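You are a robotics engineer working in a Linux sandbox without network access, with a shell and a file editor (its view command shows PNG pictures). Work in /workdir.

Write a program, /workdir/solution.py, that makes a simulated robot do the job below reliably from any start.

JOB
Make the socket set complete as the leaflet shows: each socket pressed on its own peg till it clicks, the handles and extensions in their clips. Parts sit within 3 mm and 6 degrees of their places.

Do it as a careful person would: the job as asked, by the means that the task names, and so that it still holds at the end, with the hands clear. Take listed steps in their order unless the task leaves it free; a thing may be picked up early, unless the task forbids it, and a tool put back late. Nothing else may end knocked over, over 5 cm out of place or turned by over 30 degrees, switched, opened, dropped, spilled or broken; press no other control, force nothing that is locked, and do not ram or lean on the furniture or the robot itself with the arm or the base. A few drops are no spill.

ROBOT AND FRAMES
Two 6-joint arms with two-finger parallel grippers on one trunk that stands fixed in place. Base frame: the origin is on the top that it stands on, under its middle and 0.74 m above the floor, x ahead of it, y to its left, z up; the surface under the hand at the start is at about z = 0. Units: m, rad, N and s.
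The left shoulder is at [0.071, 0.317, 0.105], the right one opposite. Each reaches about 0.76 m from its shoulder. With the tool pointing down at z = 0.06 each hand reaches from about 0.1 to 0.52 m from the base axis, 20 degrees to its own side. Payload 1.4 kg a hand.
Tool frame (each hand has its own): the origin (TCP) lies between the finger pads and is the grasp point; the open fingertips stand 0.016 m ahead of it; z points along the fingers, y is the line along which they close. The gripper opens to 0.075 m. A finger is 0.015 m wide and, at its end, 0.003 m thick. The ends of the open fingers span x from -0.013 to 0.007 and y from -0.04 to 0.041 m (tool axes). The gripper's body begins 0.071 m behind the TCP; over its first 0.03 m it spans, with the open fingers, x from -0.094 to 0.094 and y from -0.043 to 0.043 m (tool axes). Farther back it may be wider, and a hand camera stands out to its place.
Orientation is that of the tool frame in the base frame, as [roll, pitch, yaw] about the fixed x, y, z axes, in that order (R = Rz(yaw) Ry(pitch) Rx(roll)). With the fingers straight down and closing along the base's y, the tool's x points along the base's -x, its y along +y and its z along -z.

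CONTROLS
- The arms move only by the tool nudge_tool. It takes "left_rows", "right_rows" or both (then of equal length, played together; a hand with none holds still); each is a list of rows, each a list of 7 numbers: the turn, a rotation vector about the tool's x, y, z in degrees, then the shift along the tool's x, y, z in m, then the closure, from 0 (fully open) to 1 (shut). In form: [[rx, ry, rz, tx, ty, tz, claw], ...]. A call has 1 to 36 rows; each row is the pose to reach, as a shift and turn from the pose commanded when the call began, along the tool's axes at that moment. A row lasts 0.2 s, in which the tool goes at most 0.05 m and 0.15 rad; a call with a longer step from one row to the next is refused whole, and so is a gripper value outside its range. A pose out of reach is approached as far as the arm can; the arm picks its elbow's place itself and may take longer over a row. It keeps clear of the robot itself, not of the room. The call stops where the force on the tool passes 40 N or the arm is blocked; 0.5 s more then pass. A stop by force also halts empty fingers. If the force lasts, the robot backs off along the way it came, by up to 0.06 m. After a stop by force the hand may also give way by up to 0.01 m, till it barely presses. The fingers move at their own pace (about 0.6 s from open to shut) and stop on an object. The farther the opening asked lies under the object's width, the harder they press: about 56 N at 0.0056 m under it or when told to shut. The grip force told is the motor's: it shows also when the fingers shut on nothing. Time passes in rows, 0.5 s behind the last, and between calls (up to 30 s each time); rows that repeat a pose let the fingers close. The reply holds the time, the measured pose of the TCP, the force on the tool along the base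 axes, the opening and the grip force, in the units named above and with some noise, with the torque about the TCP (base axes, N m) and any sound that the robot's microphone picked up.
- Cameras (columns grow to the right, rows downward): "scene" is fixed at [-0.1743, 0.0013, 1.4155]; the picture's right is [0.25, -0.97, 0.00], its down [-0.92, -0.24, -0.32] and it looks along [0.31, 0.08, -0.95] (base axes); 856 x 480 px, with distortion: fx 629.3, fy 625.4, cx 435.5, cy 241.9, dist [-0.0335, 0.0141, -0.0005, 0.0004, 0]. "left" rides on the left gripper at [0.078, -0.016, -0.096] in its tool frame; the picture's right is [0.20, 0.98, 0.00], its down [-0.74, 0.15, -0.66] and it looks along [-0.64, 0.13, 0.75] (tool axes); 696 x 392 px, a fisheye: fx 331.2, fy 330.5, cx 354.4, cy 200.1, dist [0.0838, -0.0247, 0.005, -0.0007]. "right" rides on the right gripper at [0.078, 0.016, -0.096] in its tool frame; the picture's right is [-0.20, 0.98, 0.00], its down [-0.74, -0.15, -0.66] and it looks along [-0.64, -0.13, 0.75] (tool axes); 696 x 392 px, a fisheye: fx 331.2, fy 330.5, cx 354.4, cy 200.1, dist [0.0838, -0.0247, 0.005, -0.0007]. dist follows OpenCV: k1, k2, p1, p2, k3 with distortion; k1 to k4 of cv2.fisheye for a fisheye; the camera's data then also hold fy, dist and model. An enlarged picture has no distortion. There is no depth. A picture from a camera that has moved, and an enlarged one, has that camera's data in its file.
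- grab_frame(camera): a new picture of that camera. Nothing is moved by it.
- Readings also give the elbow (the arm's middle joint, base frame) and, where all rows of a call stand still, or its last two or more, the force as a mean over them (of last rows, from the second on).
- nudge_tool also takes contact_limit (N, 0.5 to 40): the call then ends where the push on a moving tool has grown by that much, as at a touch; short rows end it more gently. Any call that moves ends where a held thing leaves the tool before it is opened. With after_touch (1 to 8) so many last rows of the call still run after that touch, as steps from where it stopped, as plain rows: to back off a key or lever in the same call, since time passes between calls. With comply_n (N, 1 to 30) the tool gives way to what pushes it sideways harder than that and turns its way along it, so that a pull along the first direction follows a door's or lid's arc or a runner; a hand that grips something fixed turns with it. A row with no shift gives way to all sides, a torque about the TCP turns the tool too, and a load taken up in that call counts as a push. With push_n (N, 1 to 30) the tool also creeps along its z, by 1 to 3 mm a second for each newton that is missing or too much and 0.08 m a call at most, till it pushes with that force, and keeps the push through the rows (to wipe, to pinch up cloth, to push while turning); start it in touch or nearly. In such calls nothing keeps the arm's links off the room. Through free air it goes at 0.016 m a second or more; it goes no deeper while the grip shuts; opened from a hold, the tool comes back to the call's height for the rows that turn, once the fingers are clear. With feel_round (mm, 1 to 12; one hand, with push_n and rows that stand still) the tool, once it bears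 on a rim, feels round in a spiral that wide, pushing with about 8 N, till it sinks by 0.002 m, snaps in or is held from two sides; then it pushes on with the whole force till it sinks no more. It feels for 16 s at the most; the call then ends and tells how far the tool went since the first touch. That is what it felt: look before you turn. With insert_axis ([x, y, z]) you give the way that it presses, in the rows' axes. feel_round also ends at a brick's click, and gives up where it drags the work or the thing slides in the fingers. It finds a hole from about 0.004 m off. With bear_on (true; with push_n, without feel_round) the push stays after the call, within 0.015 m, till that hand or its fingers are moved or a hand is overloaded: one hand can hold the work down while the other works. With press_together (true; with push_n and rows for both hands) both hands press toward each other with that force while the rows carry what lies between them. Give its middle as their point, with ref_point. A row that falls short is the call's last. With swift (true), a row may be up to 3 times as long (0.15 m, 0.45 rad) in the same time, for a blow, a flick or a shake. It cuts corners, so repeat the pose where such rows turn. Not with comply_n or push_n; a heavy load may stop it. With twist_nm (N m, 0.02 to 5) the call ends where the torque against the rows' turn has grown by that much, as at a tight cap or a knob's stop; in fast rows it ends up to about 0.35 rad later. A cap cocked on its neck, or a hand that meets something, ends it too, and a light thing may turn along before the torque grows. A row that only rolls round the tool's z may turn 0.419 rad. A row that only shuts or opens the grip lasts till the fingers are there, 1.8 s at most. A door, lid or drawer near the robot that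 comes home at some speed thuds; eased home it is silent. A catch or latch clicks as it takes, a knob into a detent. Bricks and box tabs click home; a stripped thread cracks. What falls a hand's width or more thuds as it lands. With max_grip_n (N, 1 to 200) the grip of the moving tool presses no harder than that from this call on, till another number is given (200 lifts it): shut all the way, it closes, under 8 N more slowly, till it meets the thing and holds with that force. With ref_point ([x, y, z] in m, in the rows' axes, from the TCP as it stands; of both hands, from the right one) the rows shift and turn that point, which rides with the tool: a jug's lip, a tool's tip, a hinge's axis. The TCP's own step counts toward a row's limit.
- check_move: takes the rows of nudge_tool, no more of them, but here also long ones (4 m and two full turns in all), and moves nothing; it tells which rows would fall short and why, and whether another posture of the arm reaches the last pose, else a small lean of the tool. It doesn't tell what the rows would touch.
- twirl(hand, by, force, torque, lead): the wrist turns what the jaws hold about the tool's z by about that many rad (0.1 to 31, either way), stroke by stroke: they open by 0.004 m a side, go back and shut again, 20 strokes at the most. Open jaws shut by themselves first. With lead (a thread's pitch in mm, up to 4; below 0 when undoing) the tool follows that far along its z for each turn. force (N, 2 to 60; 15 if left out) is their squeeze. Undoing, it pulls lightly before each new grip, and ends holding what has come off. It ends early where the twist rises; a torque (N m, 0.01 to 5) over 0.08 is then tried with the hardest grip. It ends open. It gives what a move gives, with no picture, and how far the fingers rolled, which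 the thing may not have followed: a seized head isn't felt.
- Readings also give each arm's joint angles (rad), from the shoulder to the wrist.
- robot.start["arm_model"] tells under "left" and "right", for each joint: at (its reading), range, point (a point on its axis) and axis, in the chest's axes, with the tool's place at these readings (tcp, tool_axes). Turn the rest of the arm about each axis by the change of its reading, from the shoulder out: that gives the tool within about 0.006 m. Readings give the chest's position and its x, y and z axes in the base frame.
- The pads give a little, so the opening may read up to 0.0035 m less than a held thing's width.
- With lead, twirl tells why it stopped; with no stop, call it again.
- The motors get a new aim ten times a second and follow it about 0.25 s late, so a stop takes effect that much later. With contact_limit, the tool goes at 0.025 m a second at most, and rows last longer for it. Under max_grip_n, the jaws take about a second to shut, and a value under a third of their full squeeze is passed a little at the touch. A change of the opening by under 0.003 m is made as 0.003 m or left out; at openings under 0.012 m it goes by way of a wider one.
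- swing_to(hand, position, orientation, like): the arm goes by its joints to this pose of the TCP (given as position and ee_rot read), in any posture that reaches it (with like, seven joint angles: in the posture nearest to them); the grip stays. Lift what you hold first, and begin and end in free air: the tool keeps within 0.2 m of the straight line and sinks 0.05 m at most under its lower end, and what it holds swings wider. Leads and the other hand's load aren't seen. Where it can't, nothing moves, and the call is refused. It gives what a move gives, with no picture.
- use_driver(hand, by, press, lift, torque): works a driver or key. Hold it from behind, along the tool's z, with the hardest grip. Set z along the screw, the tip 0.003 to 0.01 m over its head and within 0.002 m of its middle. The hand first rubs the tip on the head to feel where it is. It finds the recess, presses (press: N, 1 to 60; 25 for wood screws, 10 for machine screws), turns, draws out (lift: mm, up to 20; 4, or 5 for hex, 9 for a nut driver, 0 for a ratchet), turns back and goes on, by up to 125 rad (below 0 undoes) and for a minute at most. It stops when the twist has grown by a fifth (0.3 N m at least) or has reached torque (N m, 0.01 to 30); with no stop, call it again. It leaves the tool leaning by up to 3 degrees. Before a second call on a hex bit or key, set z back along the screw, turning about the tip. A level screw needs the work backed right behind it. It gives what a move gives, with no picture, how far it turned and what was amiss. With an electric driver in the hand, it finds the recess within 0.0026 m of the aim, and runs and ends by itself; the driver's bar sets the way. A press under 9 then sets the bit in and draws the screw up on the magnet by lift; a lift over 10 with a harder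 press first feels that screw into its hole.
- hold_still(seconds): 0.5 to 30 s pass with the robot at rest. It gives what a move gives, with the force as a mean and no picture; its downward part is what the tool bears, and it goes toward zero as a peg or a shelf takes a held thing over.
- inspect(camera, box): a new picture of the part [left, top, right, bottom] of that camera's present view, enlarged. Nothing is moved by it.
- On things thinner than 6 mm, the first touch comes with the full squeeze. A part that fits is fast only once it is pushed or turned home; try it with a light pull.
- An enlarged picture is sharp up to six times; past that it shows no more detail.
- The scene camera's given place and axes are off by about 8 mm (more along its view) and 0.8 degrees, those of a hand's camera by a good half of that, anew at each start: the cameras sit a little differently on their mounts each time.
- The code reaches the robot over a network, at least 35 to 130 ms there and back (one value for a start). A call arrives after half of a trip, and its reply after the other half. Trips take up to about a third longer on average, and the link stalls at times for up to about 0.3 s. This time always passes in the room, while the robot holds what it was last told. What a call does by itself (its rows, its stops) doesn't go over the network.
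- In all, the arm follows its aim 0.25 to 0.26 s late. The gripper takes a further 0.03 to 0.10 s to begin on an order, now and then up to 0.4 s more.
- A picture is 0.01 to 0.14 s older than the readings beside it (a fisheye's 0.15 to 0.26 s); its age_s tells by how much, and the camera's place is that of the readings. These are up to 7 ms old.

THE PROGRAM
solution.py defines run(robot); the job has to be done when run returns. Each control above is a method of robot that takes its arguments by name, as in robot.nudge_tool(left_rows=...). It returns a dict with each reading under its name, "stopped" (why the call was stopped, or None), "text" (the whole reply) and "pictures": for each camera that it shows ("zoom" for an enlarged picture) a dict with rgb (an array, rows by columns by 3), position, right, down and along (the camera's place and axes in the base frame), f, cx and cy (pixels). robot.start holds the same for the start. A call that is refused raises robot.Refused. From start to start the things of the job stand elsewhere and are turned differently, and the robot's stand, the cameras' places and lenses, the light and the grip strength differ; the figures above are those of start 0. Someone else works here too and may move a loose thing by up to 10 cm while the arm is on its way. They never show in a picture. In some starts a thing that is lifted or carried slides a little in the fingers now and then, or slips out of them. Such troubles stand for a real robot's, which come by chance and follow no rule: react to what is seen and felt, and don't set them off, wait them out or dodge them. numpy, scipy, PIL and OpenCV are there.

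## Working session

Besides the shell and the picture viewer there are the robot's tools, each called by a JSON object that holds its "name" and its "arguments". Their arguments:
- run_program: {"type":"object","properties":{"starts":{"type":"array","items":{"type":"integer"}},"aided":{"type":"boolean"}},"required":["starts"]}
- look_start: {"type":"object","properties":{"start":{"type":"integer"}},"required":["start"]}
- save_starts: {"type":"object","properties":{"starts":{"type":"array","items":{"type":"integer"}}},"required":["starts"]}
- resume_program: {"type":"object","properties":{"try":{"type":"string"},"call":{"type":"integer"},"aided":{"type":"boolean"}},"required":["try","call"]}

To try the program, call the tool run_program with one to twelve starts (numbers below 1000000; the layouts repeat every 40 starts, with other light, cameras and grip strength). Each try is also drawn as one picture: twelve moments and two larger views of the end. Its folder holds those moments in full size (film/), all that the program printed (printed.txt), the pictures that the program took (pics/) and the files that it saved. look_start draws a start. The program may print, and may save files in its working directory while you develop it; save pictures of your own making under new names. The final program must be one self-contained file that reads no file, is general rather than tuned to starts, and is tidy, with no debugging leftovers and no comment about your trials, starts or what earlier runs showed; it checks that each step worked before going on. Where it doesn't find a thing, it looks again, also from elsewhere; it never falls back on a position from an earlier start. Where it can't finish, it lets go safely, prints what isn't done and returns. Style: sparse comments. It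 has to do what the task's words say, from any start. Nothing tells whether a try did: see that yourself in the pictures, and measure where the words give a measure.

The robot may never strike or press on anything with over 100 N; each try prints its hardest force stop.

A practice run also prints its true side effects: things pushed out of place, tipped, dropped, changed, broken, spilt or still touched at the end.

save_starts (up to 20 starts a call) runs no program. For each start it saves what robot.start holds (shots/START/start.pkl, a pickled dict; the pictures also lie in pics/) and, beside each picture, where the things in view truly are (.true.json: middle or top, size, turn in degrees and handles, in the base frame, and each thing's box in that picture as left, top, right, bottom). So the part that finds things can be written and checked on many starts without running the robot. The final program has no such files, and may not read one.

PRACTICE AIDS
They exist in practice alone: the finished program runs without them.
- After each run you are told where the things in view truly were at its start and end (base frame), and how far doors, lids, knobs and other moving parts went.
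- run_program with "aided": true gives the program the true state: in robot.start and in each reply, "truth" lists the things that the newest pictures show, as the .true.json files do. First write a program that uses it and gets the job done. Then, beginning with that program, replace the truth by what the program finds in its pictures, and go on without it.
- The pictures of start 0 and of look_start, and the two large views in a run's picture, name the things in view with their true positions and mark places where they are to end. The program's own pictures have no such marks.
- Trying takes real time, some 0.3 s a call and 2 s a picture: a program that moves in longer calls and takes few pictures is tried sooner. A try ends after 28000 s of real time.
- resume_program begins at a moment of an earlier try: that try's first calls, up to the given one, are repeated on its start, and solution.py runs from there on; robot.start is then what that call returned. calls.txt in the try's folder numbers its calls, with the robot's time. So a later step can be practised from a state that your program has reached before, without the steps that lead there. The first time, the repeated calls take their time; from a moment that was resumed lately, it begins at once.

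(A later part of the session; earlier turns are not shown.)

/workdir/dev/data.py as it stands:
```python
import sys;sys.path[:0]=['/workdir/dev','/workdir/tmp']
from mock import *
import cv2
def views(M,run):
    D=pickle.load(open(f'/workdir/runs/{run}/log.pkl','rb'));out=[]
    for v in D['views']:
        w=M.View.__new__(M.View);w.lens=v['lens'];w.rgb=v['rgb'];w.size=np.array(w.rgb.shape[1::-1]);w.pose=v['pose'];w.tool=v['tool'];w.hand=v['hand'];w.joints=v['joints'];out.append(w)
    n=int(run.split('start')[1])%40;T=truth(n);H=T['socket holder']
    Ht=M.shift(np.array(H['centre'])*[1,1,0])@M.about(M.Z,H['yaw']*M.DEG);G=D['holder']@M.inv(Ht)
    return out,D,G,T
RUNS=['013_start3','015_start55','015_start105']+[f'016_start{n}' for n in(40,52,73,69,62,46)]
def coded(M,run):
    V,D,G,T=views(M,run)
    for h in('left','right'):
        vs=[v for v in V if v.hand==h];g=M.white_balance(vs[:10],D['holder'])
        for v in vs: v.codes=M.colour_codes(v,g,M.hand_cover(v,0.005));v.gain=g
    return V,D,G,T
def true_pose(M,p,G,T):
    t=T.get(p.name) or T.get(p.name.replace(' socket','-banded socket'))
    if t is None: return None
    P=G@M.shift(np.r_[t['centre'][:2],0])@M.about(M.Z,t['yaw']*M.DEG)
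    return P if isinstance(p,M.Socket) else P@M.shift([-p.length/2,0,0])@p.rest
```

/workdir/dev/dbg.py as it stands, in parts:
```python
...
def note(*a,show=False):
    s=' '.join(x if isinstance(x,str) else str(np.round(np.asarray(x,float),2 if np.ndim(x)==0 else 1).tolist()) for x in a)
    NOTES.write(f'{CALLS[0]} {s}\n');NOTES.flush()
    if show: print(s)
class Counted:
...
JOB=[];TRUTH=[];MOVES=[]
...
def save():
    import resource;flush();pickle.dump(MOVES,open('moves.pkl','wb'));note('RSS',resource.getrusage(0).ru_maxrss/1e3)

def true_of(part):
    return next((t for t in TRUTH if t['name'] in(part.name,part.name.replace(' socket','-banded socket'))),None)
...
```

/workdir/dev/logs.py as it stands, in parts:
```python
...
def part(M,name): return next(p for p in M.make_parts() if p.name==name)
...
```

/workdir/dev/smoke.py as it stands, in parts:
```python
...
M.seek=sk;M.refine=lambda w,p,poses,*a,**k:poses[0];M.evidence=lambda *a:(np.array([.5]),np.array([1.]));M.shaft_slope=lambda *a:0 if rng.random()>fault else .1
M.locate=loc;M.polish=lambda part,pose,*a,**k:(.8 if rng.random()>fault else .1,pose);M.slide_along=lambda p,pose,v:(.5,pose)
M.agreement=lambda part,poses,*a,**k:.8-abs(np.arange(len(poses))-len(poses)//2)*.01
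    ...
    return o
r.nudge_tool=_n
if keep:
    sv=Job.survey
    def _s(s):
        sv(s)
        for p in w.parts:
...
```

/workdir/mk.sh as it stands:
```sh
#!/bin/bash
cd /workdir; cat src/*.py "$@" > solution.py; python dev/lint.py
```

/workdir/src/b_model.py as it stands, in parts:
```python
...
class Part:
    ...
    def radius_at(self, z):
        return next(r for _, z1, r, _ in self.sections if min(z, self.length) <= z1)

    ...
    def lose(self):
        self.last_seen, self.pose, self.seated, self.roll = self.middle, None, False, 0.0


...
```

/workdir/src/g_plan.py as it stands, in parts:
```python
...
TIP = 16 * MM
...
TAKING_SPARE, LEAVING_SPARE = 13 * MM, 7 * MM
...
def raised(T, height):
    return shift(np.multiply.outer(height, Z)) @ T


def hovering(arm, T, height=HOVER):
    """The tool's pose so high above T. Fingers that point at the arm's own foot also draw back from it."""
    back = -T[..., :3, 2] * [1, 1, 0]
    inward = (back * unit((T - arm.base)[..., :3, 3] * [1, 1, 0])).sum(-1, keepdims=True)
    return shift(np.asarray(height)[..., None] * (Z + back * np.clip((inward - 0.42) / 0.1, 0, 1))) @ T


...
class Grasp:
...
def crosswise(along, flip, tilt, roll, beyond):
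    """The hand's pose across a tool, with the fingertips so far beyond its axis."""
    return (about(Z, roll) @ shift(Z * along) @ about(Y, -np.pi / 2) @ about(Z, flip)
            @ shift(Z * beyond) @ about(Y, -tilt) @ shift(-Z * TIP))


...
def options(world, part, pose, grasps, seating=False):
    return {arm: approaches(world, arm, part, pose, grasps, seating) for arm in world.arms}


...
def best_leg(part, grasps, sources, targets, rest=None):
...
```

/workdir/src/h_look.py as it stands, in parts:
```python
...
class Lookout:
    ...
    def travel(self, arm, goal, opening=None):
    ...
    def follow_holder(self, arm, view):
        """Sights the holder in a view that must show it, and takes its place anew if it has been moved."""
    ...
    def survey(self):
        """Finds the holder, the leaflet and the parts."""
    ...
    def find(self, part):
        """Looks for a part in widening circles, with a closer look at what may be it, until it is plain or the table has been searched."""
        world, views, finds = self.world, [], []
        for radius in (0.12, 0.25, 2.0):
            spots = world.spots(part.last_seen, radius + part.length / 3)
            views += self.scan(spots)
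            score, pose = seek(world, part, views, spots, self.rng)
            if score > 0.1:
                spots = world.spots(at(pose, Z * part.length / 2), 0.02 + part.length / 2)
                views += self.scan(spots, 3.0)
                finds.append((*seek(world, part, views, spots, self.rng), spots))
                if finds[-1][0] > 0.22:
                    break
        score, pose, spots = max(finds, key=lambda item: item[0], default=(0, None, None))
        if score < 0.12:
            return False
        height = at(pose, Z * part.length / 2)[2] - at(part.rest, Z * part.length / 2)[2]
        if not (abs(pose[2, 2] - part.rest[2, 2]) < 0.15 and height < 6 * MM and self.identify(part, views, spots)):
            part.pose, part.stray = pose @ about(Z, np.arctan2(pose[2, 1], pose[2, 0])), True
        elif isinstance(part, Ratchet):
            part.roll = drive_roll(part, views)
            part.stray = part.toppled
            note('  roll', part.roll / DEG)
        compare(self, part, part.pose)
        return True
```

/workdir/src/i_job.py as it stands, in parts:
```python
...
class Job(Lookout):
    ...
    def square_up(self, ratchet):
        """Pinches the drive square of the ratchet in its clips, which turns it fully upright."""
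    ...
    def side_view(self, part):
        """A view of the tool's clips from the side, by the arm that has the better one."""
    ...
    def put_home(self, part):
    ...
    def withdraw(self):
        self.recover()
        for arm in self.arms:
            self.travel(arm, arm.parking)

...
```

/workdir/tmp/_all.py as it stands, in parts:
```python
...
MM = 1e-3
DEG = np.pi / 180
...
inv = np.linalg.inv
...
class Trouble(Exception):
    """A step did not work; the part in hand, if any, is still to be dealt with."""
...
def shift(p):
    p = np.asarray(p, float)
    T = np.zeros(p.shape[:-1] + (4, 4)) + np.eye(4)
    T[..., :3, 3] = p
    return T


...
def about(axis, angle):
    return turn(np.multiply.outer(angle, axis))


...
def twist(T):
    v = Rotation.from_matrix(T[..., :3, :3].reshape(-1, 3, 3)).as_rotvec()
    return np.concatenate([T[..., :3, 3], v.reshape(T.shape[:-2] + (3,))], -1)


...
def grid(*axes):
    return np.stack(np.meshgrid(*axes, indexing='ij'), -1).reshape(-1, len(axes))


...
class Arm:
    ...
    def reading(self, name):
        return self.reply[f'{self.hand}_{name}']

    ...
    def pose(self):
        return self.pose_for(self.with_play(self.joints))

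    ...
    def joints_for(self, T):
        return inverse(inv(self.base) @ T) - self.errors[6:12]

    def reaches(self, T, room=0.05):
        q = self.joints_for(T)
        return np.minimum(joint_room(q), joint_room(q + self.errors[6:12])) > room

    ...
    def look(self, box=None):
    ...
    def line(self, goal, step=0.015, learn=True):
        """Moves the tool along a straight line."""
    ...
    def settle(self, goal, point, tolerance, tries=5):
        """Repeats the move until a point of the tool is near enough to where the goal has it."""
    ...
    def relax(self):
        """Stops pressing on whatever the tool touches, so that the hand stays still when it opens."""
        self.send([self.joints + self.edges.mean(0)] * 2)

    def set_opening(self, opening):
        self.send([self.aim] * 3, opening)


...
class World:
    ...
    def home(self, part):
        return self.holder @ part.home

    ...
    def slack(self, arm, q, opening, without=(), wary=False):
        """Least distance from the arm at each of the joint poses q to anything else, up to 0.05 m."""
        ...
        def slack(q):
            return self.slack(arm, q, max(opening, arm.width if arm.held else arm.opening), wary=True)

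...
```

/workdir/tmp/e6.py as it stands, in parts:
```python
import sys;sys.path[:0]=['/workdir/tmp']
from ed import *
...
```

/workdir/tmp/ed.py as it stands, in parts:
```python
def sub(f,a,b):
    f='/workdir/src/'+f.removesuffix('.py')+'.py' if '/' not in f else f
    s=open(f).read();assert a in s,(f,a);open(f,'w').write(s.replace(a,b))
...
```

```bash
cd /workdir && cat tmp/rt.py && cat > dev/x7.py <<'E'
FAKE=[];_dr=drive_roll
def drive_roll(r,views):
    v=_dr(r,views);t=true_of(r);note('ROLLSEEN',v/DEG,str(t and t['tilt']))
    return FAKE.pop() if FAKE and v==0 else v
class Lab(Job):
    drops=[]
    def seat_tool(self,arm):
        if self.drops:
            self.drops.pop();part=arm.held;w=self.world
            for _ in range(60):
                goal=shift(np.r_[self.rng2.normal(0,[.05,.1]),self.rng2.uniform(0,.05)])@arm.pose@about(Y,self.rng2.normal(0,.1))@about(X,self.rng2.normal(0,.3))
                if arm.reaches(goal) and w.slack(arm,arm.joints_for(goal)[None],arm.width+.012)[0]>.012:
                    self.travel(arm,arm.joints_for(goal));break
            part.pose=arm.pose@arm.hold;arm.held=None;arm.set_opening(arm.width+12*MM);part.lose()
            raise Trouble('INJECTED')
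        Job.seat_tool(self,arm)
def run(robot):
    t=time.time();robot=Counted(robot)
    try:
        job=Lab(robot);JOB[:]=[job];w=job.world
        seed=int(abs(robot.start['left_position'][1])*1e4)+7;job.rng2=np.random.default_rng(seed)
        job.survey();R=w.parts[17];home=R.home;s=job.rng2.choice([-1,1])
        def tilt(tag):
            job.side_view(R);t=true_of(R);note('SQ',tag,str(t and (t['tilt'],t['centre'])))
        for k in range(3):
            if R.seated: R.lose()
            if k==0: R.roll,R.stray=s*100*DEG,True
            if k==1: FAKE.append(-s*100*DEG)
            if k==2: job.drops=[1]
            R.home=home@about(Z,[s*14,-s*14,0][k]*DEG)
            job.put_home(R);R.home=home
            if R.seated:
                R.pose=w.home(R);tilt('before');job.square_up(R)
                if R.seated: tilt('after')
            if CALLS[0]>800: break
        job.withdraw()
    except Exception: print(traceback.format_exc()[-420:])
    save();print('real',round(time.time()-t),'calls',CALLS[0])
E
python - <<'P'
import re
s=open('/workdir/dev/smoke.py').read()
if 'drive_roll' not in s:
    s=s.replace("M.locate=loc;","M.drive_roll=lambda *a:0.0 if rng.random()>.4 else rng.choice([-1,1])*1.745\nM.locate=loc;")
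    s=s.replace("r.nudge_tool=_n","r.nudge_tool=_n\n_sq=Job.square_up\ndef _q(s,R):\n    r.want=.0115;_sq(s,R)\nJob.square_up=_q")
open('/workdir/dev/smoke.py','w').write(s)
P
./mk.sh dev/dbg.py dev/x7.py && time python dev/smoke.py 3 0.25 ratchet,white; cat tmp/plan.out
```

```text
import pickle,glob,sys,re;sys.path[:0]=['/workdir/dev']
from logs import readlog
for d in sorted(sum([glob.glob('/workdir/runs/%s*'%p) for p in sys.argv[2:]],[])):
    L=readlog(d.split('/')[-1]);out=[];last=None
    for v in L:
        t=next((t for t in v['truth'] if t['name']==sys.argv[1]),None)
        if t:
            k=(t['tilt'],round(t['centre'][2]*1e3),v['held']==sys.argv[1])
            if k!=last: out.append(f"{v['call']}:{k[0]:.0f}@{k[1]}{'H'*k[2]}")
            last=k
    print(d[-11:],' '.join(out))
print(t)
CALL 2178 Job.seat_tool(self, arm)
unused: ['SHOW']
The set is complete.
left [] calls 375 62 s Counter({'TROUBLE the right arm stopped: force': 2, 'TROUBLE something slipped out of the right han': 1}) []
[0, 1, 3, 4, 5, 6, 7, 9, 10, 12, 13, 15, 17, 18, 21, 27, 33, 36]
0 +3 47s; 1 +2 40s; 3 long e:r1 +1 25s; 4 +1 33s; 5 +1 46s; 6 +2 42s; 7 +2 47s; 
real	1m3.283s
user	1m1.295s
sys	0m1.349s
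```

{"name": "run_program", "arguments": {"starts": [2,5,8,13], "aided": true}}

```text
start 2: the program ran to its end; ended at 400 s after 174 calls; force stops 0; side effects: set ratchet is still touched; picture: runs/046_start2/film.png
truly, at the start (base frame, m): socket holder middle [0.3, -0.267, 0.018], turned -82.0 degrees; ratchet handle middle [0.246, 0.187, 0.017], turned 6.0 degrees; short extension middle [0.336, -0.605, 0.01], turned -49.0 degrees; long extension middle [0.24, -0.719, 0.009], turned 4.0 degrees; spinner handle middle [0.419, 0.041, 0.013], turned -88.0 degrees; red-banded socket middle [0.055, -0.11, 0.021], turned -114.0 degrees; orange-banded socket middle [0.053, -0.632, 0.021], turned -15.0 degrees; yellow-banded socket middle [0.225, 0.033, 0.021], turned 73.0 degrees; green-banded socket middle [0.233, -0.565, 0.021], turned 70.0 degrees; teal-banded socket middle [0.283, 0.101, 0.019], turned -155.0 degrees; blue-banded socket middle [0.049, -0.478, 0.019], turned -118.0 degrees; purple-banded socket middle [0.08, 0.045, 0.019], turned 6.0 degrees; pink-banded socket middle [0.195, -0.505, 0.019], turned 132.0 degrees; brown-banded socket middle [0.228, -0.024, 0.019], turned -24.0 degrees; white-banded socket middle [0.139, -0.577, 0.019], turned -48.0 degrees; black-banded socket middle [0.186, 0.129, 0.019], turned 95.0 degrees
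truly, at the end (base frame, m): socket holder middle [0.3, -0.267, 0.018], turned -82.0 degrees; ratchet handle middle [0.247, 0.19, 0.017], turned 0.0 degrees; short extension middle [0.336, -0.605, 0.01], turned -49.0 degrees; long extension middle [0.24, -0.719, 0.009], turned 4.0 degrees; spinner handle middle [0.419, 0.041, 0.013], turned -88.0 degrees; red-banded socket middle [0.055, -0.11, 0.021], turned -114.0 degrees; orange-banded socket middle [0.053, -0.632, 0.021], turned -15.0 degrees; yellow-banded socket middle [0.225, 0.033, 0.021], turned 73.0 degrees; green-banded socket middle [0.233, -0.565, 0.021], turned 70.0 degrees; teal-banded socket middle [0.283, 0.101, 0.019], turned -155.0 degrees; blue-banded socket middle [0.049, -0.478, 0.019], turned -118.0 degrees; purple-banded socket middle [0.08, 0.045, 0.019], turned 6.0 degrees; pink-banded socket middle [0.195, -0.505, 0.019], turned 132.0 degrees; brown-banded socket middle [0.228, -0.024, 0.019], turned -24.0 degrees; white-banded socket middle [0.139, -0.577, 0.019], turned -48.0 degrees; black-banded socket middle [0.152, 0.085, 0.019], turned 83.0 degrees
e
    self.carry(leg)
    ~~~~~~~~~~^^^^^
  File "solution.py", line 2003, in carry
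    self.pick(part, leg)
    ~~~~~~~~~^^^^^^^^^^^
  File "solution.py", line 1826, in pick
    fitting = [leg.grasp.width] + [2 * part.radius_at(part.length - along)] * part.stray
                                  ~~~~~~~~~~~~~~~~~~~~~~~~~~~~~~~~~~~~~~~~~~^~~~~~~~~~~~
TypeError: can't multiply sequence by non-int of type 'numpy.bool'

real 349 calls 174

start 5: the program ran to its end; ended at 354 s after 167 calls; force stops 0; side effects: set ratchet is still touched; picture: runs/046_start5/film.png
truly, at the start (base frame, m): socket holder middle [0.269, 0.176, 0.018], turned -91.0 degrees; ratchet handle middle [0.277, 0.657, 0.017], turned 9.0 degrees; short extension middle [0.399, -0.151, 0.01], turned -67.0 degrees; long extension middle [0.315, -0.297, 0.009], turned 18.0 degrees; spinner handle middle [0.418, 0.422, 0.013], turned -89.0 degrees; red-banded socket middle [0.165, 0.409, 0.021], turned -95.0 degrees; orange-banded socket middle [0.163, -0.108, 0.021], turned -9.0 degrees; yellow-banded socket middle [0.283, 0.49, 0.021], turned 70.0 degrees; green-banded socket middle [0.276, -0.135, 0.021], turned 68.0 degrees; teal-banded socket middle [0.37, 0.568, 0.019], turned -158.0 degrees; blue-banded socket middle [0.141, -0.052, 0.019], turned -99.0 degrees; purple-banded socket middle [0.147, 0.542, 0.019], turned -46.0 degrees; pink-banded socket middle [0.352, -0.043, 0.019], turned 165.0 degrees; brown-banded socket middle [0.104, 0.441, 0.019], turned -78.0 degrees; white-banded socket middle [0.225, -0.117, 0.019], turned -79.0 degrees; black-banded socket middle [0.254, 0.556, 0.019], turned 109.0 degrees
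truly, at the end (base frame, m): socket holder middle [0.269, 0.176, 0.018], turned -91.0 degrees; ratchet handle middle [0.277, 0.658, 0.017], turned 9.0 degrees; short extension middle [0.399, -0.151, 0.01], turned -67.0 degrees; long extension middle [0.315, -0.297, 0.009], turned 18.0 degrees; spinner handle middle [0.418, 0.422, 0.013], turned -89.0 degrees; orange-banded socket middle [0.163, -0.108, 0.021], turned -9.0 degrees; yellow-banded socket middle [0.283, 0.49, 0.021], turned 70.0 degrees; green-banded socket middle [0.276, -0.135, 0.021], turned 68.0 degrees; teal-banded socket middle [0.37, 0.568, 0.019], turned -158.0 degrees; blue-banded socket middle [0.141, -0.052, 0.019], turned -99.0 degrees; purple-banded socket middle [0.147, 0.542, 0.019], turned -46.0 degrees; pink-banded socket middle [0.352, -0.043, 0.019], turned 165.0 degrees; brown-banded socket middle [0.104, 0.441, 0.019], turned -78.0 degrees; white-banded socket middle [0.225, -0.117, 0.019], turned -79.0 degrees; black-banded socket middle [0.254, 0.556, 0.019], turned 109.0 degrees; grey-banded socket middle [0.274, -0.217, 0.019], turned 108.0 degrees
e
    self.carry(leg)
    ~~~~~~~~~~^^^^^
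  File "solution.py", line 2003, in carry
    self.pick(part, leg)
    ~~~~~~~~~^^^^^^^^^^^
  File "solution.py", line 1826, in pick
    fitting = [leg.grasp.width] + [2 * part.radius_at(part.length - along)] * part.stray
                                  ~~~~~~~~~~~~~~~~~~~~~~~~~~~~~~~~~~~~~~~~~~^~~~~~~~~~~~
TypeError: can't multiply sequence by non-int of type 'numpy.bool'

real 310 calls 167

start 8: the program ran to its end; ended at 361 s after 165 calls; force stops 0; side effects: set ratchet is still touched; picture: runs/046_start8/film.png
truly, at the start (base frame, m): socket holder middle [0.338, -0.202, 0.018], turned -92.0 degrees; ratchet handle middle [0.296, 0.26, 0.017], turned 4.0 degrees; short extension middle [0.469, -0.527, 0.01], turned -61.0 degrees; long extension middle [0.294, -0.664, 0.009], turned 9.0 degrees; spinner handle middle [0.437, 0.105, 0.013], turned -108.0 degrees; red-banded socket middle [0.104, -0.052, 0.021], turned -89.0 degrees; orange-banded socket middle [0.099, -0.578, 0.021], turned -2.0 degrees; yellow-banded socket middle [0.278, 0.085, 0.021], turned 77.0 degrees; green-banded socket middle [0.285, -0.519, 0.021], turned 71.0 degrees; teal-banded socket middle [0.352, 0.192, 0.019], turned -132.0 degrees; blue-banded socket middle [0.171, -0.398, 0.019], turned -112.0 degrees; purple-banded socket middle [0.097, 0.091, 0.019], turned 20.0 degrees; pink-banded socket middle [0.444, -0.45, 0.019], turned 153.0 degrees; brown-banded socket middle [0.262, 0.142, 0.019], turned -41.0 degrees; white-banded socket middle [0.14, -0.5, 0.019], turned -45.0 degrees; black-banded socket middle [0.209, 0.135, 0.019], turned 72.0 degrees
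truly, at the end (base frame, m): socket holder middle [0.338, -0.202, 0.018], turned -92.0 degrees; ratchet handle middle [0.296, 0.265, 0.017], turned 3.0 degrees; short extension middle [0.469, -0.527, 0.01], turned -61.0 degrees; long extension middle [0.294, -0.664, 0.009], turned 9.0 degrees; spinner handle middle [0.437, 0.105, 0.013], turned -108.0 degrees; red-banded socket middle [0.104, -0.052, 0.021], turned -89.0 degrees; orange-banded socket middle [0.099, -0.578, 0.021], turned -2.0 degrees; yellow-banded socket middle [0.278, 0.085, 0.021], turned 77.0 degrees; green-banded socket middle [0.285, -0.519, 0.021], turned 71.0 degrees; teal-banded socket middle [0.352, 0.192, 0.019], turned -132.0 degrees; blue-banded socket middle [0.171, -0.398, 0.019], turned -112.0 degrees; purple-banded socket middle [0.097, 0.091, 0.019], turned 20.0 degrees; pink-banded socket middle [0.444, -0.45, 0.019], turned 153.0 degrees; brown-banded socket middle [0.262, 0.142, 0.019], turned -41.0 degrees; white-banded socket middle [0.14, -0.5, 0.019], turned -45.0 degrees; black-banded socket middle [0.209, 0.135, 0.019], turned 72.0 degrees
e
    self.carry(leg)
    ~~~~~~~~~~^^^^^
  File "solution.py", line 2003, in carry
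    self.pick(part, leg)
    ~~~~~~~~~^^^^^^^^^^^
  File "solution.py", line 1826, in pick
    fitting = [leg.grasp.width] + [2 * part.radius_at(part.length - along)] * part.stray
                                  ~~~~~~~~~~~~~~~~~~~~~~~~~~~~~~~~~~~~~~~~~~^~~~~~~~~~~~
TypeError: can't multiply sequence by non-int of type 'numpy.bool'

real 328 calls 165

start 13: the program ran to its end; ended at 374 s after 169 calls; force stops 0; side effects: set ratchet is still touched; picture: runs/046_start13/film.png
truly, at the start (base frame, m): socket holder middle [0.339, 0.083, 0.018], turned -90.0 degrees; ratchet handle middle [0.368, 0.546, 0.017], turned -16.0 degrees; short extension middle [0.376, -0.233, 0.01], turned -86.0 degrees; long extension middle [0.414, -0.366, 0.009], turned 22.0 degrees; spinner handle middle [0.489, 0.361, 0.013], turned -55.0 degrees; red-banded socket middle [0.171, 0.23, 0.021], turned -95.0 degrees; orange-banded socket middle [0.107, -0.162, 0.021], turned 9.0 degrees; yellow-banded socket middle [0.283, 0.392, 0.021], turned 82.0 degrees; green-banded socket middle [0.274, -0.211, 0.021], turned 58.0 degrees; teal-banded socket middle [0.39, 0.454, 0.019], turned -94.0 degrees; blue-banded socket middle [0.117, -0.022, 0.019], turned -75.0 degrees; purple-banded socket middle [0.156, 0.452, 0.019], turned -14.0 degrees; pink-banded socket middle [0.418, -0.136, 0.019], turned 134.0 degrees; brown-banded socket middle [0.16, 0.362, 0.019], turned -60.0 degrees; white-banded socket middle [0.214, -0.18, 0.019], turned -29.0 degrees; black-banded socket middle [0.403, 0.396, 0.019], turned 87.0 degrees
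truly, at the end (base frame, m): socket holder middle [0.339, 0.083, 0.018], turned -90.0 degrees; ratchet handle middle [0.291, 0.508, 0.017], turned 58.0 degrees; short extension middle [0.376, -0.233, 0.01], turned -86.0 degrees; long extension middle [0.414, -0.366, 0.009], turned 22.0 degrees; spinner handle middle [0.489, 0.361, 0.013], turned -55.0 degrees; red-banded socket middle [0.171, 0.23, 0.021], turned -95.0 degrees; orange-banded socket middle [0.107, -0.162, 0.021], turned 9.0 degrees; yellow-banded socket middle [0.283, 0.392, 0.021], turned 82.0 degrees; green-banded socket middle [0.274, -0.211, 0.021], turned 58.0 degrees; teal-banded socket middle [0.39, 0.454, 0.019], turned -94.0 degrees; blue-banded socket middle [0.117, -0.022, 0.019], turned -75.0 degrees; purple-banded socket middle [0.156, 0.452, 0.019], turned -14.0 degrees; pink-banded socket middle [0.418, -0.136, 0.019], turned 134.0 degrees; brown-banded socket middle [0.16, 0.362, 0.019], turned -60.0 degrees; white-banded socket middle [0.214, -0.18, 0.019], turned -29.0 degrees; black-banded socket middle [0.403, 0.396, 0.019], turned 87.0 degrees
e
    self.carry(leg)
    ~~~~~~~~~~^^^^^
  File "solution.py", line 2003, in carry
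    self.pick(part, leg)
    ~~~~~~~~~^^^^^^^^^^^
  File "solution.py", line 1826, in pick
    fitting = [leg.grasp.width] + [2 * part.radius_at(part.length - along)] * part.stray
                                  ~~~~~~~~~~~~~~~~~~~~~~~~~~~~~~~~~~~~~~~~~~^~~~~~~~~~~~
TypeError: can't multiply sequence by non-int of type 'numpy.bool'

real 335 calls 169
```

```bash
cd /workdir && cat tmp/ed.py | head -20 && python - <<'P'
import sys;sys.path.insert(0,'/workdir/tmp')
from ed import *
sub('i_job',"""        fitting = [leg.grasp.width] + [2 * part.radius_at(part.length - along)] * part.stray
        if min(abs(width + 1.2 * MM - size) for size in fitting) > 4 * MM:""","""        end_for_end = 2 * part.radius_at(part.length - along) if part.stray else leg.grasp.width
        if min(abs(width + 1.2 * MM - size) for size in (leg.grasp.width, end_for_end)) > 4 * MM:""")
s=open('/workdir/dev/smoke.py').read()
s=s.replace("        sv(s)\n","        sv(s)\n        if len(sys.argv)>4: R=w.parts[17];R.roll=np.float64(sys.argv[4])*DEG;R.stray=R.toppled\n")
open('/workdir/dev/smoke.py','w').write(s)
P
grep -n "\] \* " src/*.py | grep -v "MM\|DEG" | head -20; ./mk.sh dev/dbg.py dev/x7.py; time python dev/smoke.py 2 0.1 ratchet 100
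```

```text
def sub(f,a,b):
    f='/workdir/src/'+f.removesuffix('.py')+'.py' if '/' not in f else f
    s=open(f).read();assert a in s,(f,a);open(f,'w').write(s.replace(a,b))
def cut(f,a,b,new):
    f='/workdir/src/'+f.removesuffix('.py')+'.py';s=open(f).read();i=s.index(a);j=s.index(b,i) if b else len(s);open(f,'w').write(s[:i]+new+s[j:])
src/a_geom.py:99:    x = norm(wrist[..., :2], axis=-1) - LINKS[1, 0] - LINKS[4, 2] * np.sin(pitch)
src/a_geom.py:100:    z = wrist[..., 2] - LINKS[4, 2] * np.cos(pitch)
src/c_vision.py:38:                a, b = (a * gain + 2 * k[2] * a * b + k[3] * (r2 + 2 * a * a),
src/c_vision.py:39:                        b * gain + 2 * k[3] * a * b + k[2] * (r2 + 2 * b * b))
src/c_vision.py:41:        return np.stack([lens['f'] * a + lens['cx'], lens.get('fy', lens['f']) * b + lens['cy']], -1)
src/c_vision.py:64:    normal = unit(tangent[:, ::-1] * [1, -1])
src/c_vision.py:67:    strength, score = judge(sample(image, pixels[:, None] + normal[:, None] * offsets[:, None]))
src/d_parts.py:6:    cube = grid(*[np.arange(2, 256, 4)] * 3).astype(np.float32)
src/d_parts.py:67:            w = weight[k] * seen ** 2 * np.clip(2 * (abs(along) if end else np.sqrt(1 - along ** 2)) - 0.3, 0, 1)
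src/d_parts.py:81:        sums[k] += weight[k] * np.nan_to_num(value)
src/d_parts.py:82:        weights[k] += weight[k] * np.isfinite(value)
src/d_parts.py:196:            likely[colours == colour] = like[:, :-10] * (1 - 0.8 * like[:, 10:])
src/e_arm.py:216:            self.send([q + lead - self.sag(q) + self.yielding(q, point, force)] * 2)
src/e_arm.py:223:        self.send([self.joints + self.edges.mean(0)] * 2)
src/e_arm.py:226:        self.send([self.aim] * 3, opening)
src/f_world.py:142:        return [self.pole] + [arm.base[:3, 3] * [1, 1, 0] for arm in self.arms]
src/f_world.py:161:            foot = shift(a.base[:3, 3] * [1, 1, 0])
src/f_world.py:229:            hidden |= norm(to_column - share[..., None] * rays, axis=-1) < 0.065
src/f_world.py:234:            hidden |= (a[..., 2] * b[..., 2] < 0) & (abs(crossing[..., 0]) < LEAFLET_SIZE[0] / 2)
src/f_world.py:257:            a, b = (q - np.eye(6)[1] * rise / norm(forward(q)[:2, 3]) for q in (start, goal))
CALL 2178 Job.seat_tool(self, arm)
unused: ['SHOW']
The set is complete.
left [] calls 437 80 s Counter() []
real	1m20.819s
user	1m17.914s
sys	0m2.067s
```

{"name": "run_program", "arguments": {"starts": [2,5,8,13], "aided": true}}

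```text
start 2: the program ran to its end; ended at 1460 s after 671 calls; force stops 0; side effects: none; picture: runs/047_start2/film.png
truly, at the start (base frame, m): socket holder middle [0.3, -0.267, 0.018], turned -82.0 degrees; ratchet handle middle [0.246, 0.187, 0.017], turned 6.0 degrees; short extension middle [0.336, -0.605, 0.01], turned -49.0 degrees; long extension middle [0.24, -0.719, 0.009], turned 4.0 degrees; spinner handle middle [0.419, 0.041, 0.013], turned -88.0 degrees; red-banded socket middle [0.055, -0.11, 0.021], turned -114.0 degrees; orange-banded socket middle [0.053, -0.632, 0.021], turned -15.0 degrees; yellow-banded socket middle [0.225, 0.033, 0.021], turned 73.0 degrees; green-banded socket middle [0.233, -0.565, 0.021], turned 70.0 degrees; teal-banded socket middle [0.283, 0.101, 0.019], turned -155.0 degrees; blue-banded socket middle [0.049, -0.478, 0.019], turned -118.0 degrees; purple-banded socket middle [0.08, 0.045, 0.019], turned 6.0 degrees; pink-banded socket middle [0.195, -0.505, 0.019], turned 132.0 degrees; brown-banded socket middle [0.228, -0.024, 0.019], turned -24.0 degrees; white-banded socket middle [0.139, -0.577, 0.019], turned -48.0 degrees; black-banded socket middle [0.186, 0.129, 0.019], turned 95.0 degrees
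truly, at the end (base frame, m): socket holder middle [0.3, -0.266, 0.018], turned -82.0 degrees; ratchet handle middle [0.254, -0.216, 0.036], turned -81.0 degrees; short extension middle [0.336, -0.605, 0.01], turned -49.0 degrees; long extension middle [0.24, -0.719, 0.009], turned 4.0 degrees; spinner handle middle [0.419, 0.041, 0.013], turned -88.0 degrees; red-banded socket middle [0.055, -0.11, 0.021], turned -114.0 degrees; orange-banded socket middle [0.053, -0.632, 0.021], turned -15.0 degrees; yellow-banded socket middle [0.225, 0.033, 0.021], turned 73.0 degrees; green-banded socket middle [0.233, -0.565, 0.021], turned 70.0 degrees; teal-banded socket middle [0.283, 0.101, 0.019], turned -155.0 degrees; blue-banded socket middle [0.049, -0.478, 0.019], turned -118.0 degrees; purple-banded socket middle [0.08, 0.045, 0.019], turned 6.0 degrees; pink-banded socket middle [0.195, -0.505, 0.019], turned 132.0 degrees; brown-banded socket middle [0.228, -0.024, 0.019], turned -24.0 degrees; white-banded socket middle [0.139, -0.577, 0.019], turned -48.0 degrees; black-banded socket middle [0.186, 0.129, 0.019], turned 95.0 degrees
real 1039 calls 671

start 5: the program ran to its end; ended at 1417 s after 679 calls; force stops 0; side effects: none; picture: runs/047_start5/film.png
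truly, at the start (base frame, m): socket holder middle [0.269, 0.176, 0.018], turned -91.0 degrees; ratchet handle middle [0.277, 0.657, 0.017], turned 9.0 degrees; short extension middle [0.399, -0.151, 0.01], turned -67.0 degrees; long extension middle [0.315, -0.297, 0.009], turned 18.0 degrees; spinner handle middle [0.418, 0.422, 0.013], turned -89.0 degrees; red-banded socket middle [0.165, 0.409, 0.021], turned -95.0 degrees; orange-banded socket middle [0.163, -0.108, 0.021], turned -9.0 degrees; yellow-banded socket middle [0.283, 0.49, 0.021], turned 70.0 degrees; green-banded socket middle [0.276, -0.135, 0.021], turned 68.0 degrees; teal-banded socket middle [0.37, 0.568, 0.019], turned -158.0 degrees; blue-banded socket middle [0.141, -0.052, 0.019], turned -99.0 degrees; purple-banded socket middle [0.147, 0.542, 0.019], turned -46.0 degrees; pink-banded socket middle [0.352, -0.043, 0.019], turned 165.0 degrees; brown-banded socket middle [0.104, 0.441, 0.019], turned -78.0 degrees; white-banded socket middle [0.225, -0.117, 0.019], turned -79.0 degrees; black-banded socket middle [0.254, 0.556, 0.019], turned 109.0 degrees
truly, at the end (base frame, m): socket holder middle [0.269, 0.176, 0.018], turned -91.0 degrees; ratchet handle middle [0.232, 0.233, 0.036], turned -91.0 degrees; short extension middle [0.399, -0.151, 0.01], turned -67.0 degrees; long extension middle [0.315, -0.297, 0.009], turned 18.0 degrees; spinner handle middle [0.418, 0.422, 0.013], turned -89.0 degrees; red-banded socket middle [0.165, 0.409, 0.021], turned -95.0 degrees; orange-banded socket middle [0.163, -0.108, 0.021], turned -9.0 degrees; yellow-banded socket middle [0.283, 0.49, 0.021], turned 70.0 degrees; green-banded socket middle [0.276, -0.135, 0.021], turned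 68.0 degrees; teal-banded socket middle [0.37, 0.568, 0.019], turned -158.0 degrees; blue-banded socket middle [0.141, -0.052, 0.019], turned -99.0 degrees; purple-banded socket middle [0.116, 0.558, 0.012], turned -120.0 degrees; pink-banded socket middle [0.352, -0.043, 0.019], turned 165.0 degrees; brown-banded socket middle [0.104, 0.441, 0.019], turned -78.0 degrees; white-banded socket middle [0.225, -0.117, 0.019], turned -79.0 degrees; black-banded socket middle [0.254, 0.556, 0.019], turned 109.0 degrees
real 1001 calls 679

start 8: the program ran to its end; ended at 1534 s after 730 calls; force stops 0; side effects: none; picture: runs/047_start8/film.png
truly, at the start (base frame, m): socket holder middle [0.338, -0.202, 0.018], turned -92.0 degrees; ratchet handle middle [0.296, 0.26, 0.017], turned 4.0 degrees; short extension middle [0.469, -0.527, 0.01], turned -61.0 degrees; long extension middle [0.294, -0.664, 0.009], turned 9.0 degrees; spinner handle middle [0.437, 0.105, 0.013], turned -108.0 degrees; red-banded socket middle [0.104, -0.052, 0.021], turned -89.0 degrees; orange-banded socket middle [0.099, -0.578, 0.021], turned -2.0 degrees; yellow-banded socket middle [0.278, 0.085, 0.021], turned 77.0 degrees; green-banded socket middle [0.285, -0.519, 0.021], turned 71.0 degrees; teal-banded socket middle [0.352, 0.192, 0.019], turned -132.0 degrees; blue-banded socket middle [0.171, -0.398, 0.019], turned -112.0 degrees; purple-banded socket middle [0.097, 0.091, 0.019], turned 20.0 degrees; pink-banded socket middle [0.444, -0.45, 0.019], turned 153.0 degrees; brown-banded socket middle [0.262, 0.142, 0.019], turned -41.0 degrees; white-banded socket middle [0.14, -0.5, 0.019], turned -45.0 degrees; black-banded socket middle [0.209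, 0.135, 0.019], turned 72.0 degrees
truly, at the end (base frame, m): socket holder middle [0.337, -0.203, 0.018], turned -92.0 degrees; ratchet handle middle [0.301, -0.145, 0.036], turned -92.0 degrees; short extension middle [0.469, -0.527, 0.01], turned -61.0 degrees; long extension middle [0.294, -0.664, 0.009], turned 9.0 degrees; spinner handle middle [0.437, 0.105, 0.013], turned -108.0 degrees; red-banded socket middle [0.104, -0.052, 0.021], turned -89.0 degrees; orange-banded socket middle [0.117, -0.692, 0.021], turned 57.0 degrees; yellow-banded socket middle [0.278, 0.085, 0.021], turned 77.0 degrees; green-banded socket middle [0.285, -0.519, 0.021], turned 71.0 degrees; teal-banded socket middle [0.352, 0.192, 0.019], turned -132.0 degrees; blue-banded socket middle [0.171, -0.398, 0.019], turned -112.0 degrees; purple-banded socket middle [0.097, 0.091, 0.019], turned 20.0 degrees; pink-banded socket middle [0.444, -0.45, 0.019], turned 153.0 degrees; brown-banded socket middle [0.262, 0.142, 0.019], turned -41.0 degrees; white-banded socket middle [0.137, -0.54, 0.011], turned 123.0 degrees; black-banded socket middle [0.209, 0.135, 0.019], turned 72.0 degrees
real 1081 calls 730

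start 13: the program ran to its end; ended at 1402 s after 676 calls; force stops 0; side effects: none; picture: runs/047_start13/film.png
truly, at the start (base frame, m): socket holder middle [0.339, 0.083, 0.018], turned -90.0 degrees; ratchet handle middle [0.368, 0.546, 0.017], turned -16.0 degrees; short extension middle [0.376, -0.233, 0.01], turned -86.0 degrees; long extension middle [0.414, -0.366, 0.009], turned 22.0 degrees; spinner handle middle [0.489, 0.361, 0.013], turned -55.0 degrees; red-banded socket middle [0.171, 0.23, 0.021], turned -95.0 degrees; orange-banded socket middle [0.107, -0.162, 0.021], turned 9.0 degrees; yellow-banded socket middle [0.283, 0.392, 0.021], turned 82.0 degrees; green-banded socket middle [0.274, -0.211, 0.021], turned 58.0 degrees; teal-banded socket middle [0.39, 0.454, 0.019], turned -94.0 degrees; blue-banded socket middle [0.117, -0.022, 0.019], turned -75.0 degrees; purple-banded socket middle [0.156, 0.452, 0.019], turned -14.0 degrees; pink-banded socket middle [0.418, -0.136, 0.019], turned 134.0 degrees; brown-banded socket middle [0.16, 0.362, 0.019], turned -60.0 degrees; white-banded socket middle [0.214, -0.18, 0.019], turned -29.0 degrees; black-banded socket middle [0.403, 0.396, 0.019], turned 87.0 degrees
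truly, at the end (base frame, m): socket holder middle [0.339, 0.083, 0.018], turned -90.0 degrees; ratchet handle middle [0.301, 0.139, 0.036], turned -90.0 degrees; short extension middle [0.376, -0.233, 0.01], turned -86.0 degrees; long extension middle [0.414, -0.366, 0.009], turned 22.0 degrees; spinner handle middle [0.489, 0.361, 0.013], turned -55.0 degrees; red-banded socket middle [0.171, 0.23, 0.021], turned -95.0 degrees; orange-banded socket middle [0.107, -0.162, 0.021], turned 9.0 degrees; yellow-banded socket middle [0.283, 0.392, 0.021], turned 82.0 degrees; green-banded socket middle [0.274, -0.211, 0.021], turned 58.0 degrees; teal-banded socket middle [0.39, 0.454, 0.019], turned -94.0 degrees; blue-banded socket middle [0.117, -0.022, 0.019], turned -75.0 degrees; pink-banded socket middle [0.418, -0.136, 0.019], turned 134.0 degrees; brown-banded socket middle [0.16, 0.362, 0.019], turned -60.0 degrees; white-banded socket middle [0.214, -0.18, 0.019], turned -29.0 degrees; black-banded socket middle [0.403, 0.396, 0.019], turned 87.0 degrees; grey-banded socket middle [0.26, -0.324, 0.019], turned 129.0 degrees
real 997 calls 676
```

```bash
cd /workdir && for d in runs/047*; do echo "== $d"; grep -E "ROLLSEEN|SQ|square|LEG|TROUBLE|NO WAY|PERSIST" $d/notes.txt | sed 's/ratchet handle/R/; s/  */ /g' | cut -c1-90 | tr '\n' ';'; echo; done; python tmp/rt.py "ratchet handle" 047 | cut -c1-700; cat tmp/plan.out
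```

```text
== runs/047_start13
113 LEG R left -2.07 rest;161 ROLLSEEN 0.0 1;161 LEG R left 11.56 home;188 SQ before (15, [0.303, 0.139, 0.035]);194 square left 14.64 12.1 [-0.1, 1.1, -0.9, -0.3, -0.3, -0.1];199 SQ after (3, [0.302, 0.139, 0.036]);242 LEG R left 11.19 rest;288 ROLLSEEN 0.0 1;288 LEG R left -1.79 rest;334 ROLLSEEN 0.0 1;334 LEG R left 11.87 home;358 SQ before (15, [0.3, 0.139, 0.035]);365 square left 14.64 12.1 [-0.0, -0.1, -1.8, -0.4, 0.0, 0.1];370 SQ after (8, [0.3, 0.139, 0.036]);407 LEG R left 11.35 rest;452 ROLLSEEN 0.0 1;452 LEG R left 11.98 home;461 TROUBLE INJECTED;495 LEG R left 10.51 rest;540 ROLLSEEN 100.0 93;540 LEG R left -1.98 rest;587 ROLLSEEN 100.0 93;587 LEG R left -1.88 rest;633 ROLLSEEN 0.0 1;633 LEG R left 11.51 home;659 SQ before (1, [0.301, 0.139, 0.036]);668 square left 14.64 12.1 [-0.2, 0.3, 0.2, -0.2, -0.1, -0.2];673 SQ after (1, [0.301, 0.139, 0.036]);
== runs/047_start2
113 LEG R right -1.97 rest;161 ROLLSEEN 0.0 1;161 LEG R right 2.84 home;190 SQ before (15, [0.253, -0.216, 0.035]);195 square right 14.0 12.2 [0.0, 0.6, -0.8, 0.1, -0.0, -0.3];200 SQ after (8, [0.253, -0.217, 0.036]);235 LEG R right 11.48 rest;280 ROLLSEEN 0.0 1;280 LEG R right -2.31 rest;287 TROUBLE something slipped out of the right hand;322 ROLLSEEN 0.0 1;322 LEG R right 8.92 home;345 SQ before (15, [0.255, -0.216, 0.035]);350 square right 14.0 12.2 [-1.1, -0.1, 0.2, -0.2, -0.1, 0.2];355 SQ after (7, [0.255, -0.216, 0.036]);391 LEG R right 11.47 rest;439 ROLLSEEN 0.0 1;439 LEG R right 7.89 home;448 TROUBLE INJECTED;488 LEG R right 10.34 rest;538 ROLLSEEN 0.0 1;538 LEG R right 9.35 home;547 TROUBLE something slipped out of the right hand;580 LEG R right 8.75 rest;630 ROLLSEEN 0.0 1;630 LEG R right 6.17 home;654 SQ before (3, [0.255, -0.216, 0.036]);661 square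 right 14.0 12.2 [0.2, 0.0, 1.8, -0.0, -0.0, 0.1];666 SQ after (1, [0.254, -0.216, 0.036]);
== runs/047_start5
115 LEG R left -2.3 rest;159 ROLLSEEN 0.0 1;159 LEG R left 11.32 home;183 SQ before (15, [0.234, 0.234, 0.035]);189 square left 14.55 12.2 [0.2, 0.1, 1.3, 0.1, -0.1, -0.2];194 SQ after (5, [0.233, 0.234, 0.036]);230 LEG R left 10.42 rest;272 ROLLSEEN 0.0 1;272 LEG R left -2.62 rest;323 ROLLSEEN 0.0 1;323 LEG R left 5.99 home;348 SQ before (15, [0.231, 0.234, 0.035]);353 square left 14.55 12.2 [1.7, -0.1, -1.4, -0.4, 0.5, 0.0];358 SQ after (2, [0.232, 0.234, 0.036]);392 LEG R left 10.8 rest;439 ROLLSEEN 0.0 1;439 LEG R left 11.72 home;448 TROUBLE INJECTED;494 LEG R left 12.9 rest;543 ROLLSEEN -100.0 105;543 LEG R left -4.07 rest;590 ROLLSEEN -100.0 93;590 LEG R left -3.04 rest;634 ROLLSEEN 0.0 1;634 LEG R left 9.82 home;662 SQ before (3, [0.232, 0.234, 0.036]);671 square left 14.55 12.2 [4.4, -0.7, 2.0, -0.7, 0.7, -0.1];676 SQ after (4, [0.232, 0.233, 0.036]);
== runs/047_start8
116 LEG R left -3.23 rest;122 TROUBLE missed the R;161 ROLLSEEN 0.0 1;161 LEG R left 5.1 home;190 SQ before (15, [0.3, -0.145, 0.035]);197 square right 14.09 12.1 [-0.2, 1.0, -1.5, 0.2, 0.2, 0.4];202 SQ after (15, [0.299, -0.145, 0.035]);243 LEG R right 11.65 rest;290 ROLLSEEN 0.0 1;290 LEG R right -1.99 rest;336 ROLLSEEN 0.0 1;336 LEG R right 8.16 home;360 SQ before (15, [0.303, -0.145, 0.035]);365 square right 14.1 12.2 [2.6, 0.9, 0.5, -0.3, 0.5, 0.5];370 SQ after (7, [0.3, -0.146, 0.036]);410 LEG R right 11.86 rest;458 ROLLSEEN 0.0 1;458 LEG R right 10.08 home;468 TROUBLE INJECTED;504 LEG R right 8.16 rest;551 ROLLSEEN 100.0 93;551 LEG R right -4.6 rest;558 TROUBLE something slipped out of the right hand;596 ROLLSEEN 100.0 93;596 LEG R right -3.8 rest;644 ROLLSEEN 100.0 93;644 LEG R right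 -3.45 rest;691 ROLLSEEN 0.0 1;691 LEG R right 6.82 home;715 SQ before (2, [0.301, -0.145, 0.036]);720 square right 14.1 12.2 [0.6, 0.2, 0.0, 0.1, 0.3, 0.2];725 SQ after (2, [0.301, -0.145, 0.036]);
047_start13 6:1@17 171:14@55H 186:15@35 199:3@36 256:1@17 343:14@55H 356:15@35 370:8@36 421:1@17 463:127@28 508:93@15 601:1@17 643:2@57H 657:1@36
/047_start2 6:1@17 173:14@56H 188:15@35 200:8@36 248:1@17 332:14@54H 343:15@35 355:7@36 405:1@17 450:41@35 503:1@17 550:19@38 594:1@17 639:2@53H 652:3@36 666:1@36
/047_start5 6:1@17 169:14@54H 181:15@35 194:5@36 244:1@17 333:14@55H 346:15@35 358:2@36 406:1@17 450:93@15 509:105@14 558:93@15 606:1@17 645:2@53H 660:3@36 676:4@36
/047_start8 6:1@17 171:12@57H 188:15@35 258:1@17 345:12@55H 358:15@35 370:7@36 424:1@17 470:110@24 519:93@15 659:1@17 701:1@54H 713:2@36
{'name': 'ratchet handle', 'centre': [0.301, -0.145, 0.036], 'size': [0.23, 0.036, 0.036], 'yaw': -92.0, 'tilt': 2, 'foot_top_z': [0.017, 0.055]}
[0, 1, 3, 4, 5, 6, 7, 9, 10, 12, 13, 15, 17, 18, 21, 27, 33, 36]
0 +3 47s; 1 +2 40s; 3 long e:r1 +1 25s; 4 +1 33s; 5 +1 46s; 6 +2 42s; 7 +2 47s; 9 +1 55s; 10 +3 42s; 12 red so:l15*l8 +2 54s; 13 +2 112s; 15 +2 57s; 17 +1 68s; 18 +1 39s; 21 white :r14*r-22 +3 39s; 27 +2 42s; 33 +1 60s; 36 red so:l15*l-25 +4 58s; 
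```

```bash
cd /workdir && cat > dev/x8.py <<'E'
def run(robot):
    t=time.time();robot=Counted(robot)
    try:
        job=Job(robot);JOB[:]=[job];w=job.world
        job.survey();R=w.parts[17];job.put_home(R)
        grasps = [Grasp(inv(crosswise(R.drive[2], flip, tilt, 0, -13 * MM - 5 * MM * tilt)), R.drive_width + 10 * MM, 8 * tilt)
                  for flip, tilt in grid([0, np.pi], np.array([0, 15, 28]) * DEG)]
        choices = options(w, R, R.pose, grasps);leg = best_leg(R, grasps, choices, choices);arm=leg.arm;opening = leg.grasp.width + TAKING_SPARE
        note('SQ grasp',str([g is leg.grasp for g in grasps].index(True)))
        def tilt():
            arm.look();t=true_of(R);return str(t and t['tilt'])
        job.travel(arm, arm.joints_for(hovering(arm, leg.source)), opening);job.follow_holder(arm, arm.look())
        def G(roll=0,up=0): return raised(R.pose@about(Z,roll*DEG)@inv(leg.grasp.hold),up*MM)
        def enter(up=0):
            arm.settle(G(0,14), Z * TIP, 1.2 * MM);arm.line(G(0,up), step=0.004, learn=False)
        def leave(): arm.line(G(0,25),learn=False)
        for variant in ['plain','plain2','lift','wiggle','deep','gentle']*2:
            s=job.rng.choice([-1,1])
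            enter();arm.set_opening(0);arm.line(G(s*17,-1),learn=False);arm.relax();arm.set_opening(opening);leave();log=[variant,str(s),tilt(),'>']
            enter(-2.5*(variant=='deep'))
            if variant=='gentle': arm.set_opening(.018);arm.set_opening(.014)
            arm.set_opening(0);log+=[arm.reading('gripper_width')/MM,tilt()]
            if variant=='plain2': arm.relax();arm.set_opening(.02);log+=[tilt()];arm.line(G(),learn=False);arm.set_opening(0);log+=[tilt()]
            if variant=='lift': arm.line(G(0,5),learn=False);log+=[tilt()];arm.line(G(0,-.5),learn=False);log+=[tilt()]
            if variant=='wiggle':
                for a in(8,-8,0): arm.line(G(a),learn=False);log+=[tilt()]
            arm.relax();log+=['relax',tilt(),twist(inv(G()) @ arm.pose)[[1,2,3]] / [MM,MM,DEG]]
            arm.set_opening(opening);log+=['open',tilt()];leave();log+=['up',tilt()];note('SQ',*log)
        job.withdraw()
    except Exception: print(traceback.format_exc()[-420:])
    save();print('real',round(time.time()-t),'calls',CALLS[0])
E
./mk.sh dev/dbg.py dev/x8.py; sed -n '/^class Robot/,$p' dev/mock.py | head -5
```

```text
unused: ['SHOW']
class Robot:
    class Refused(Exception): pass
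    def __init__(s,M,n):
        s.M=M;s.start=pickle.load(open(f'/workdir/shots/{n%40}/start.pkl','rb'));s.truth=truth(n%40);s.calls=0;s.rows=0
        s.arms={h:M.Arm(s,h) for h in('left','right')};s.cmd={h:a.read_pose() for h,a in s.arms.items()}
```

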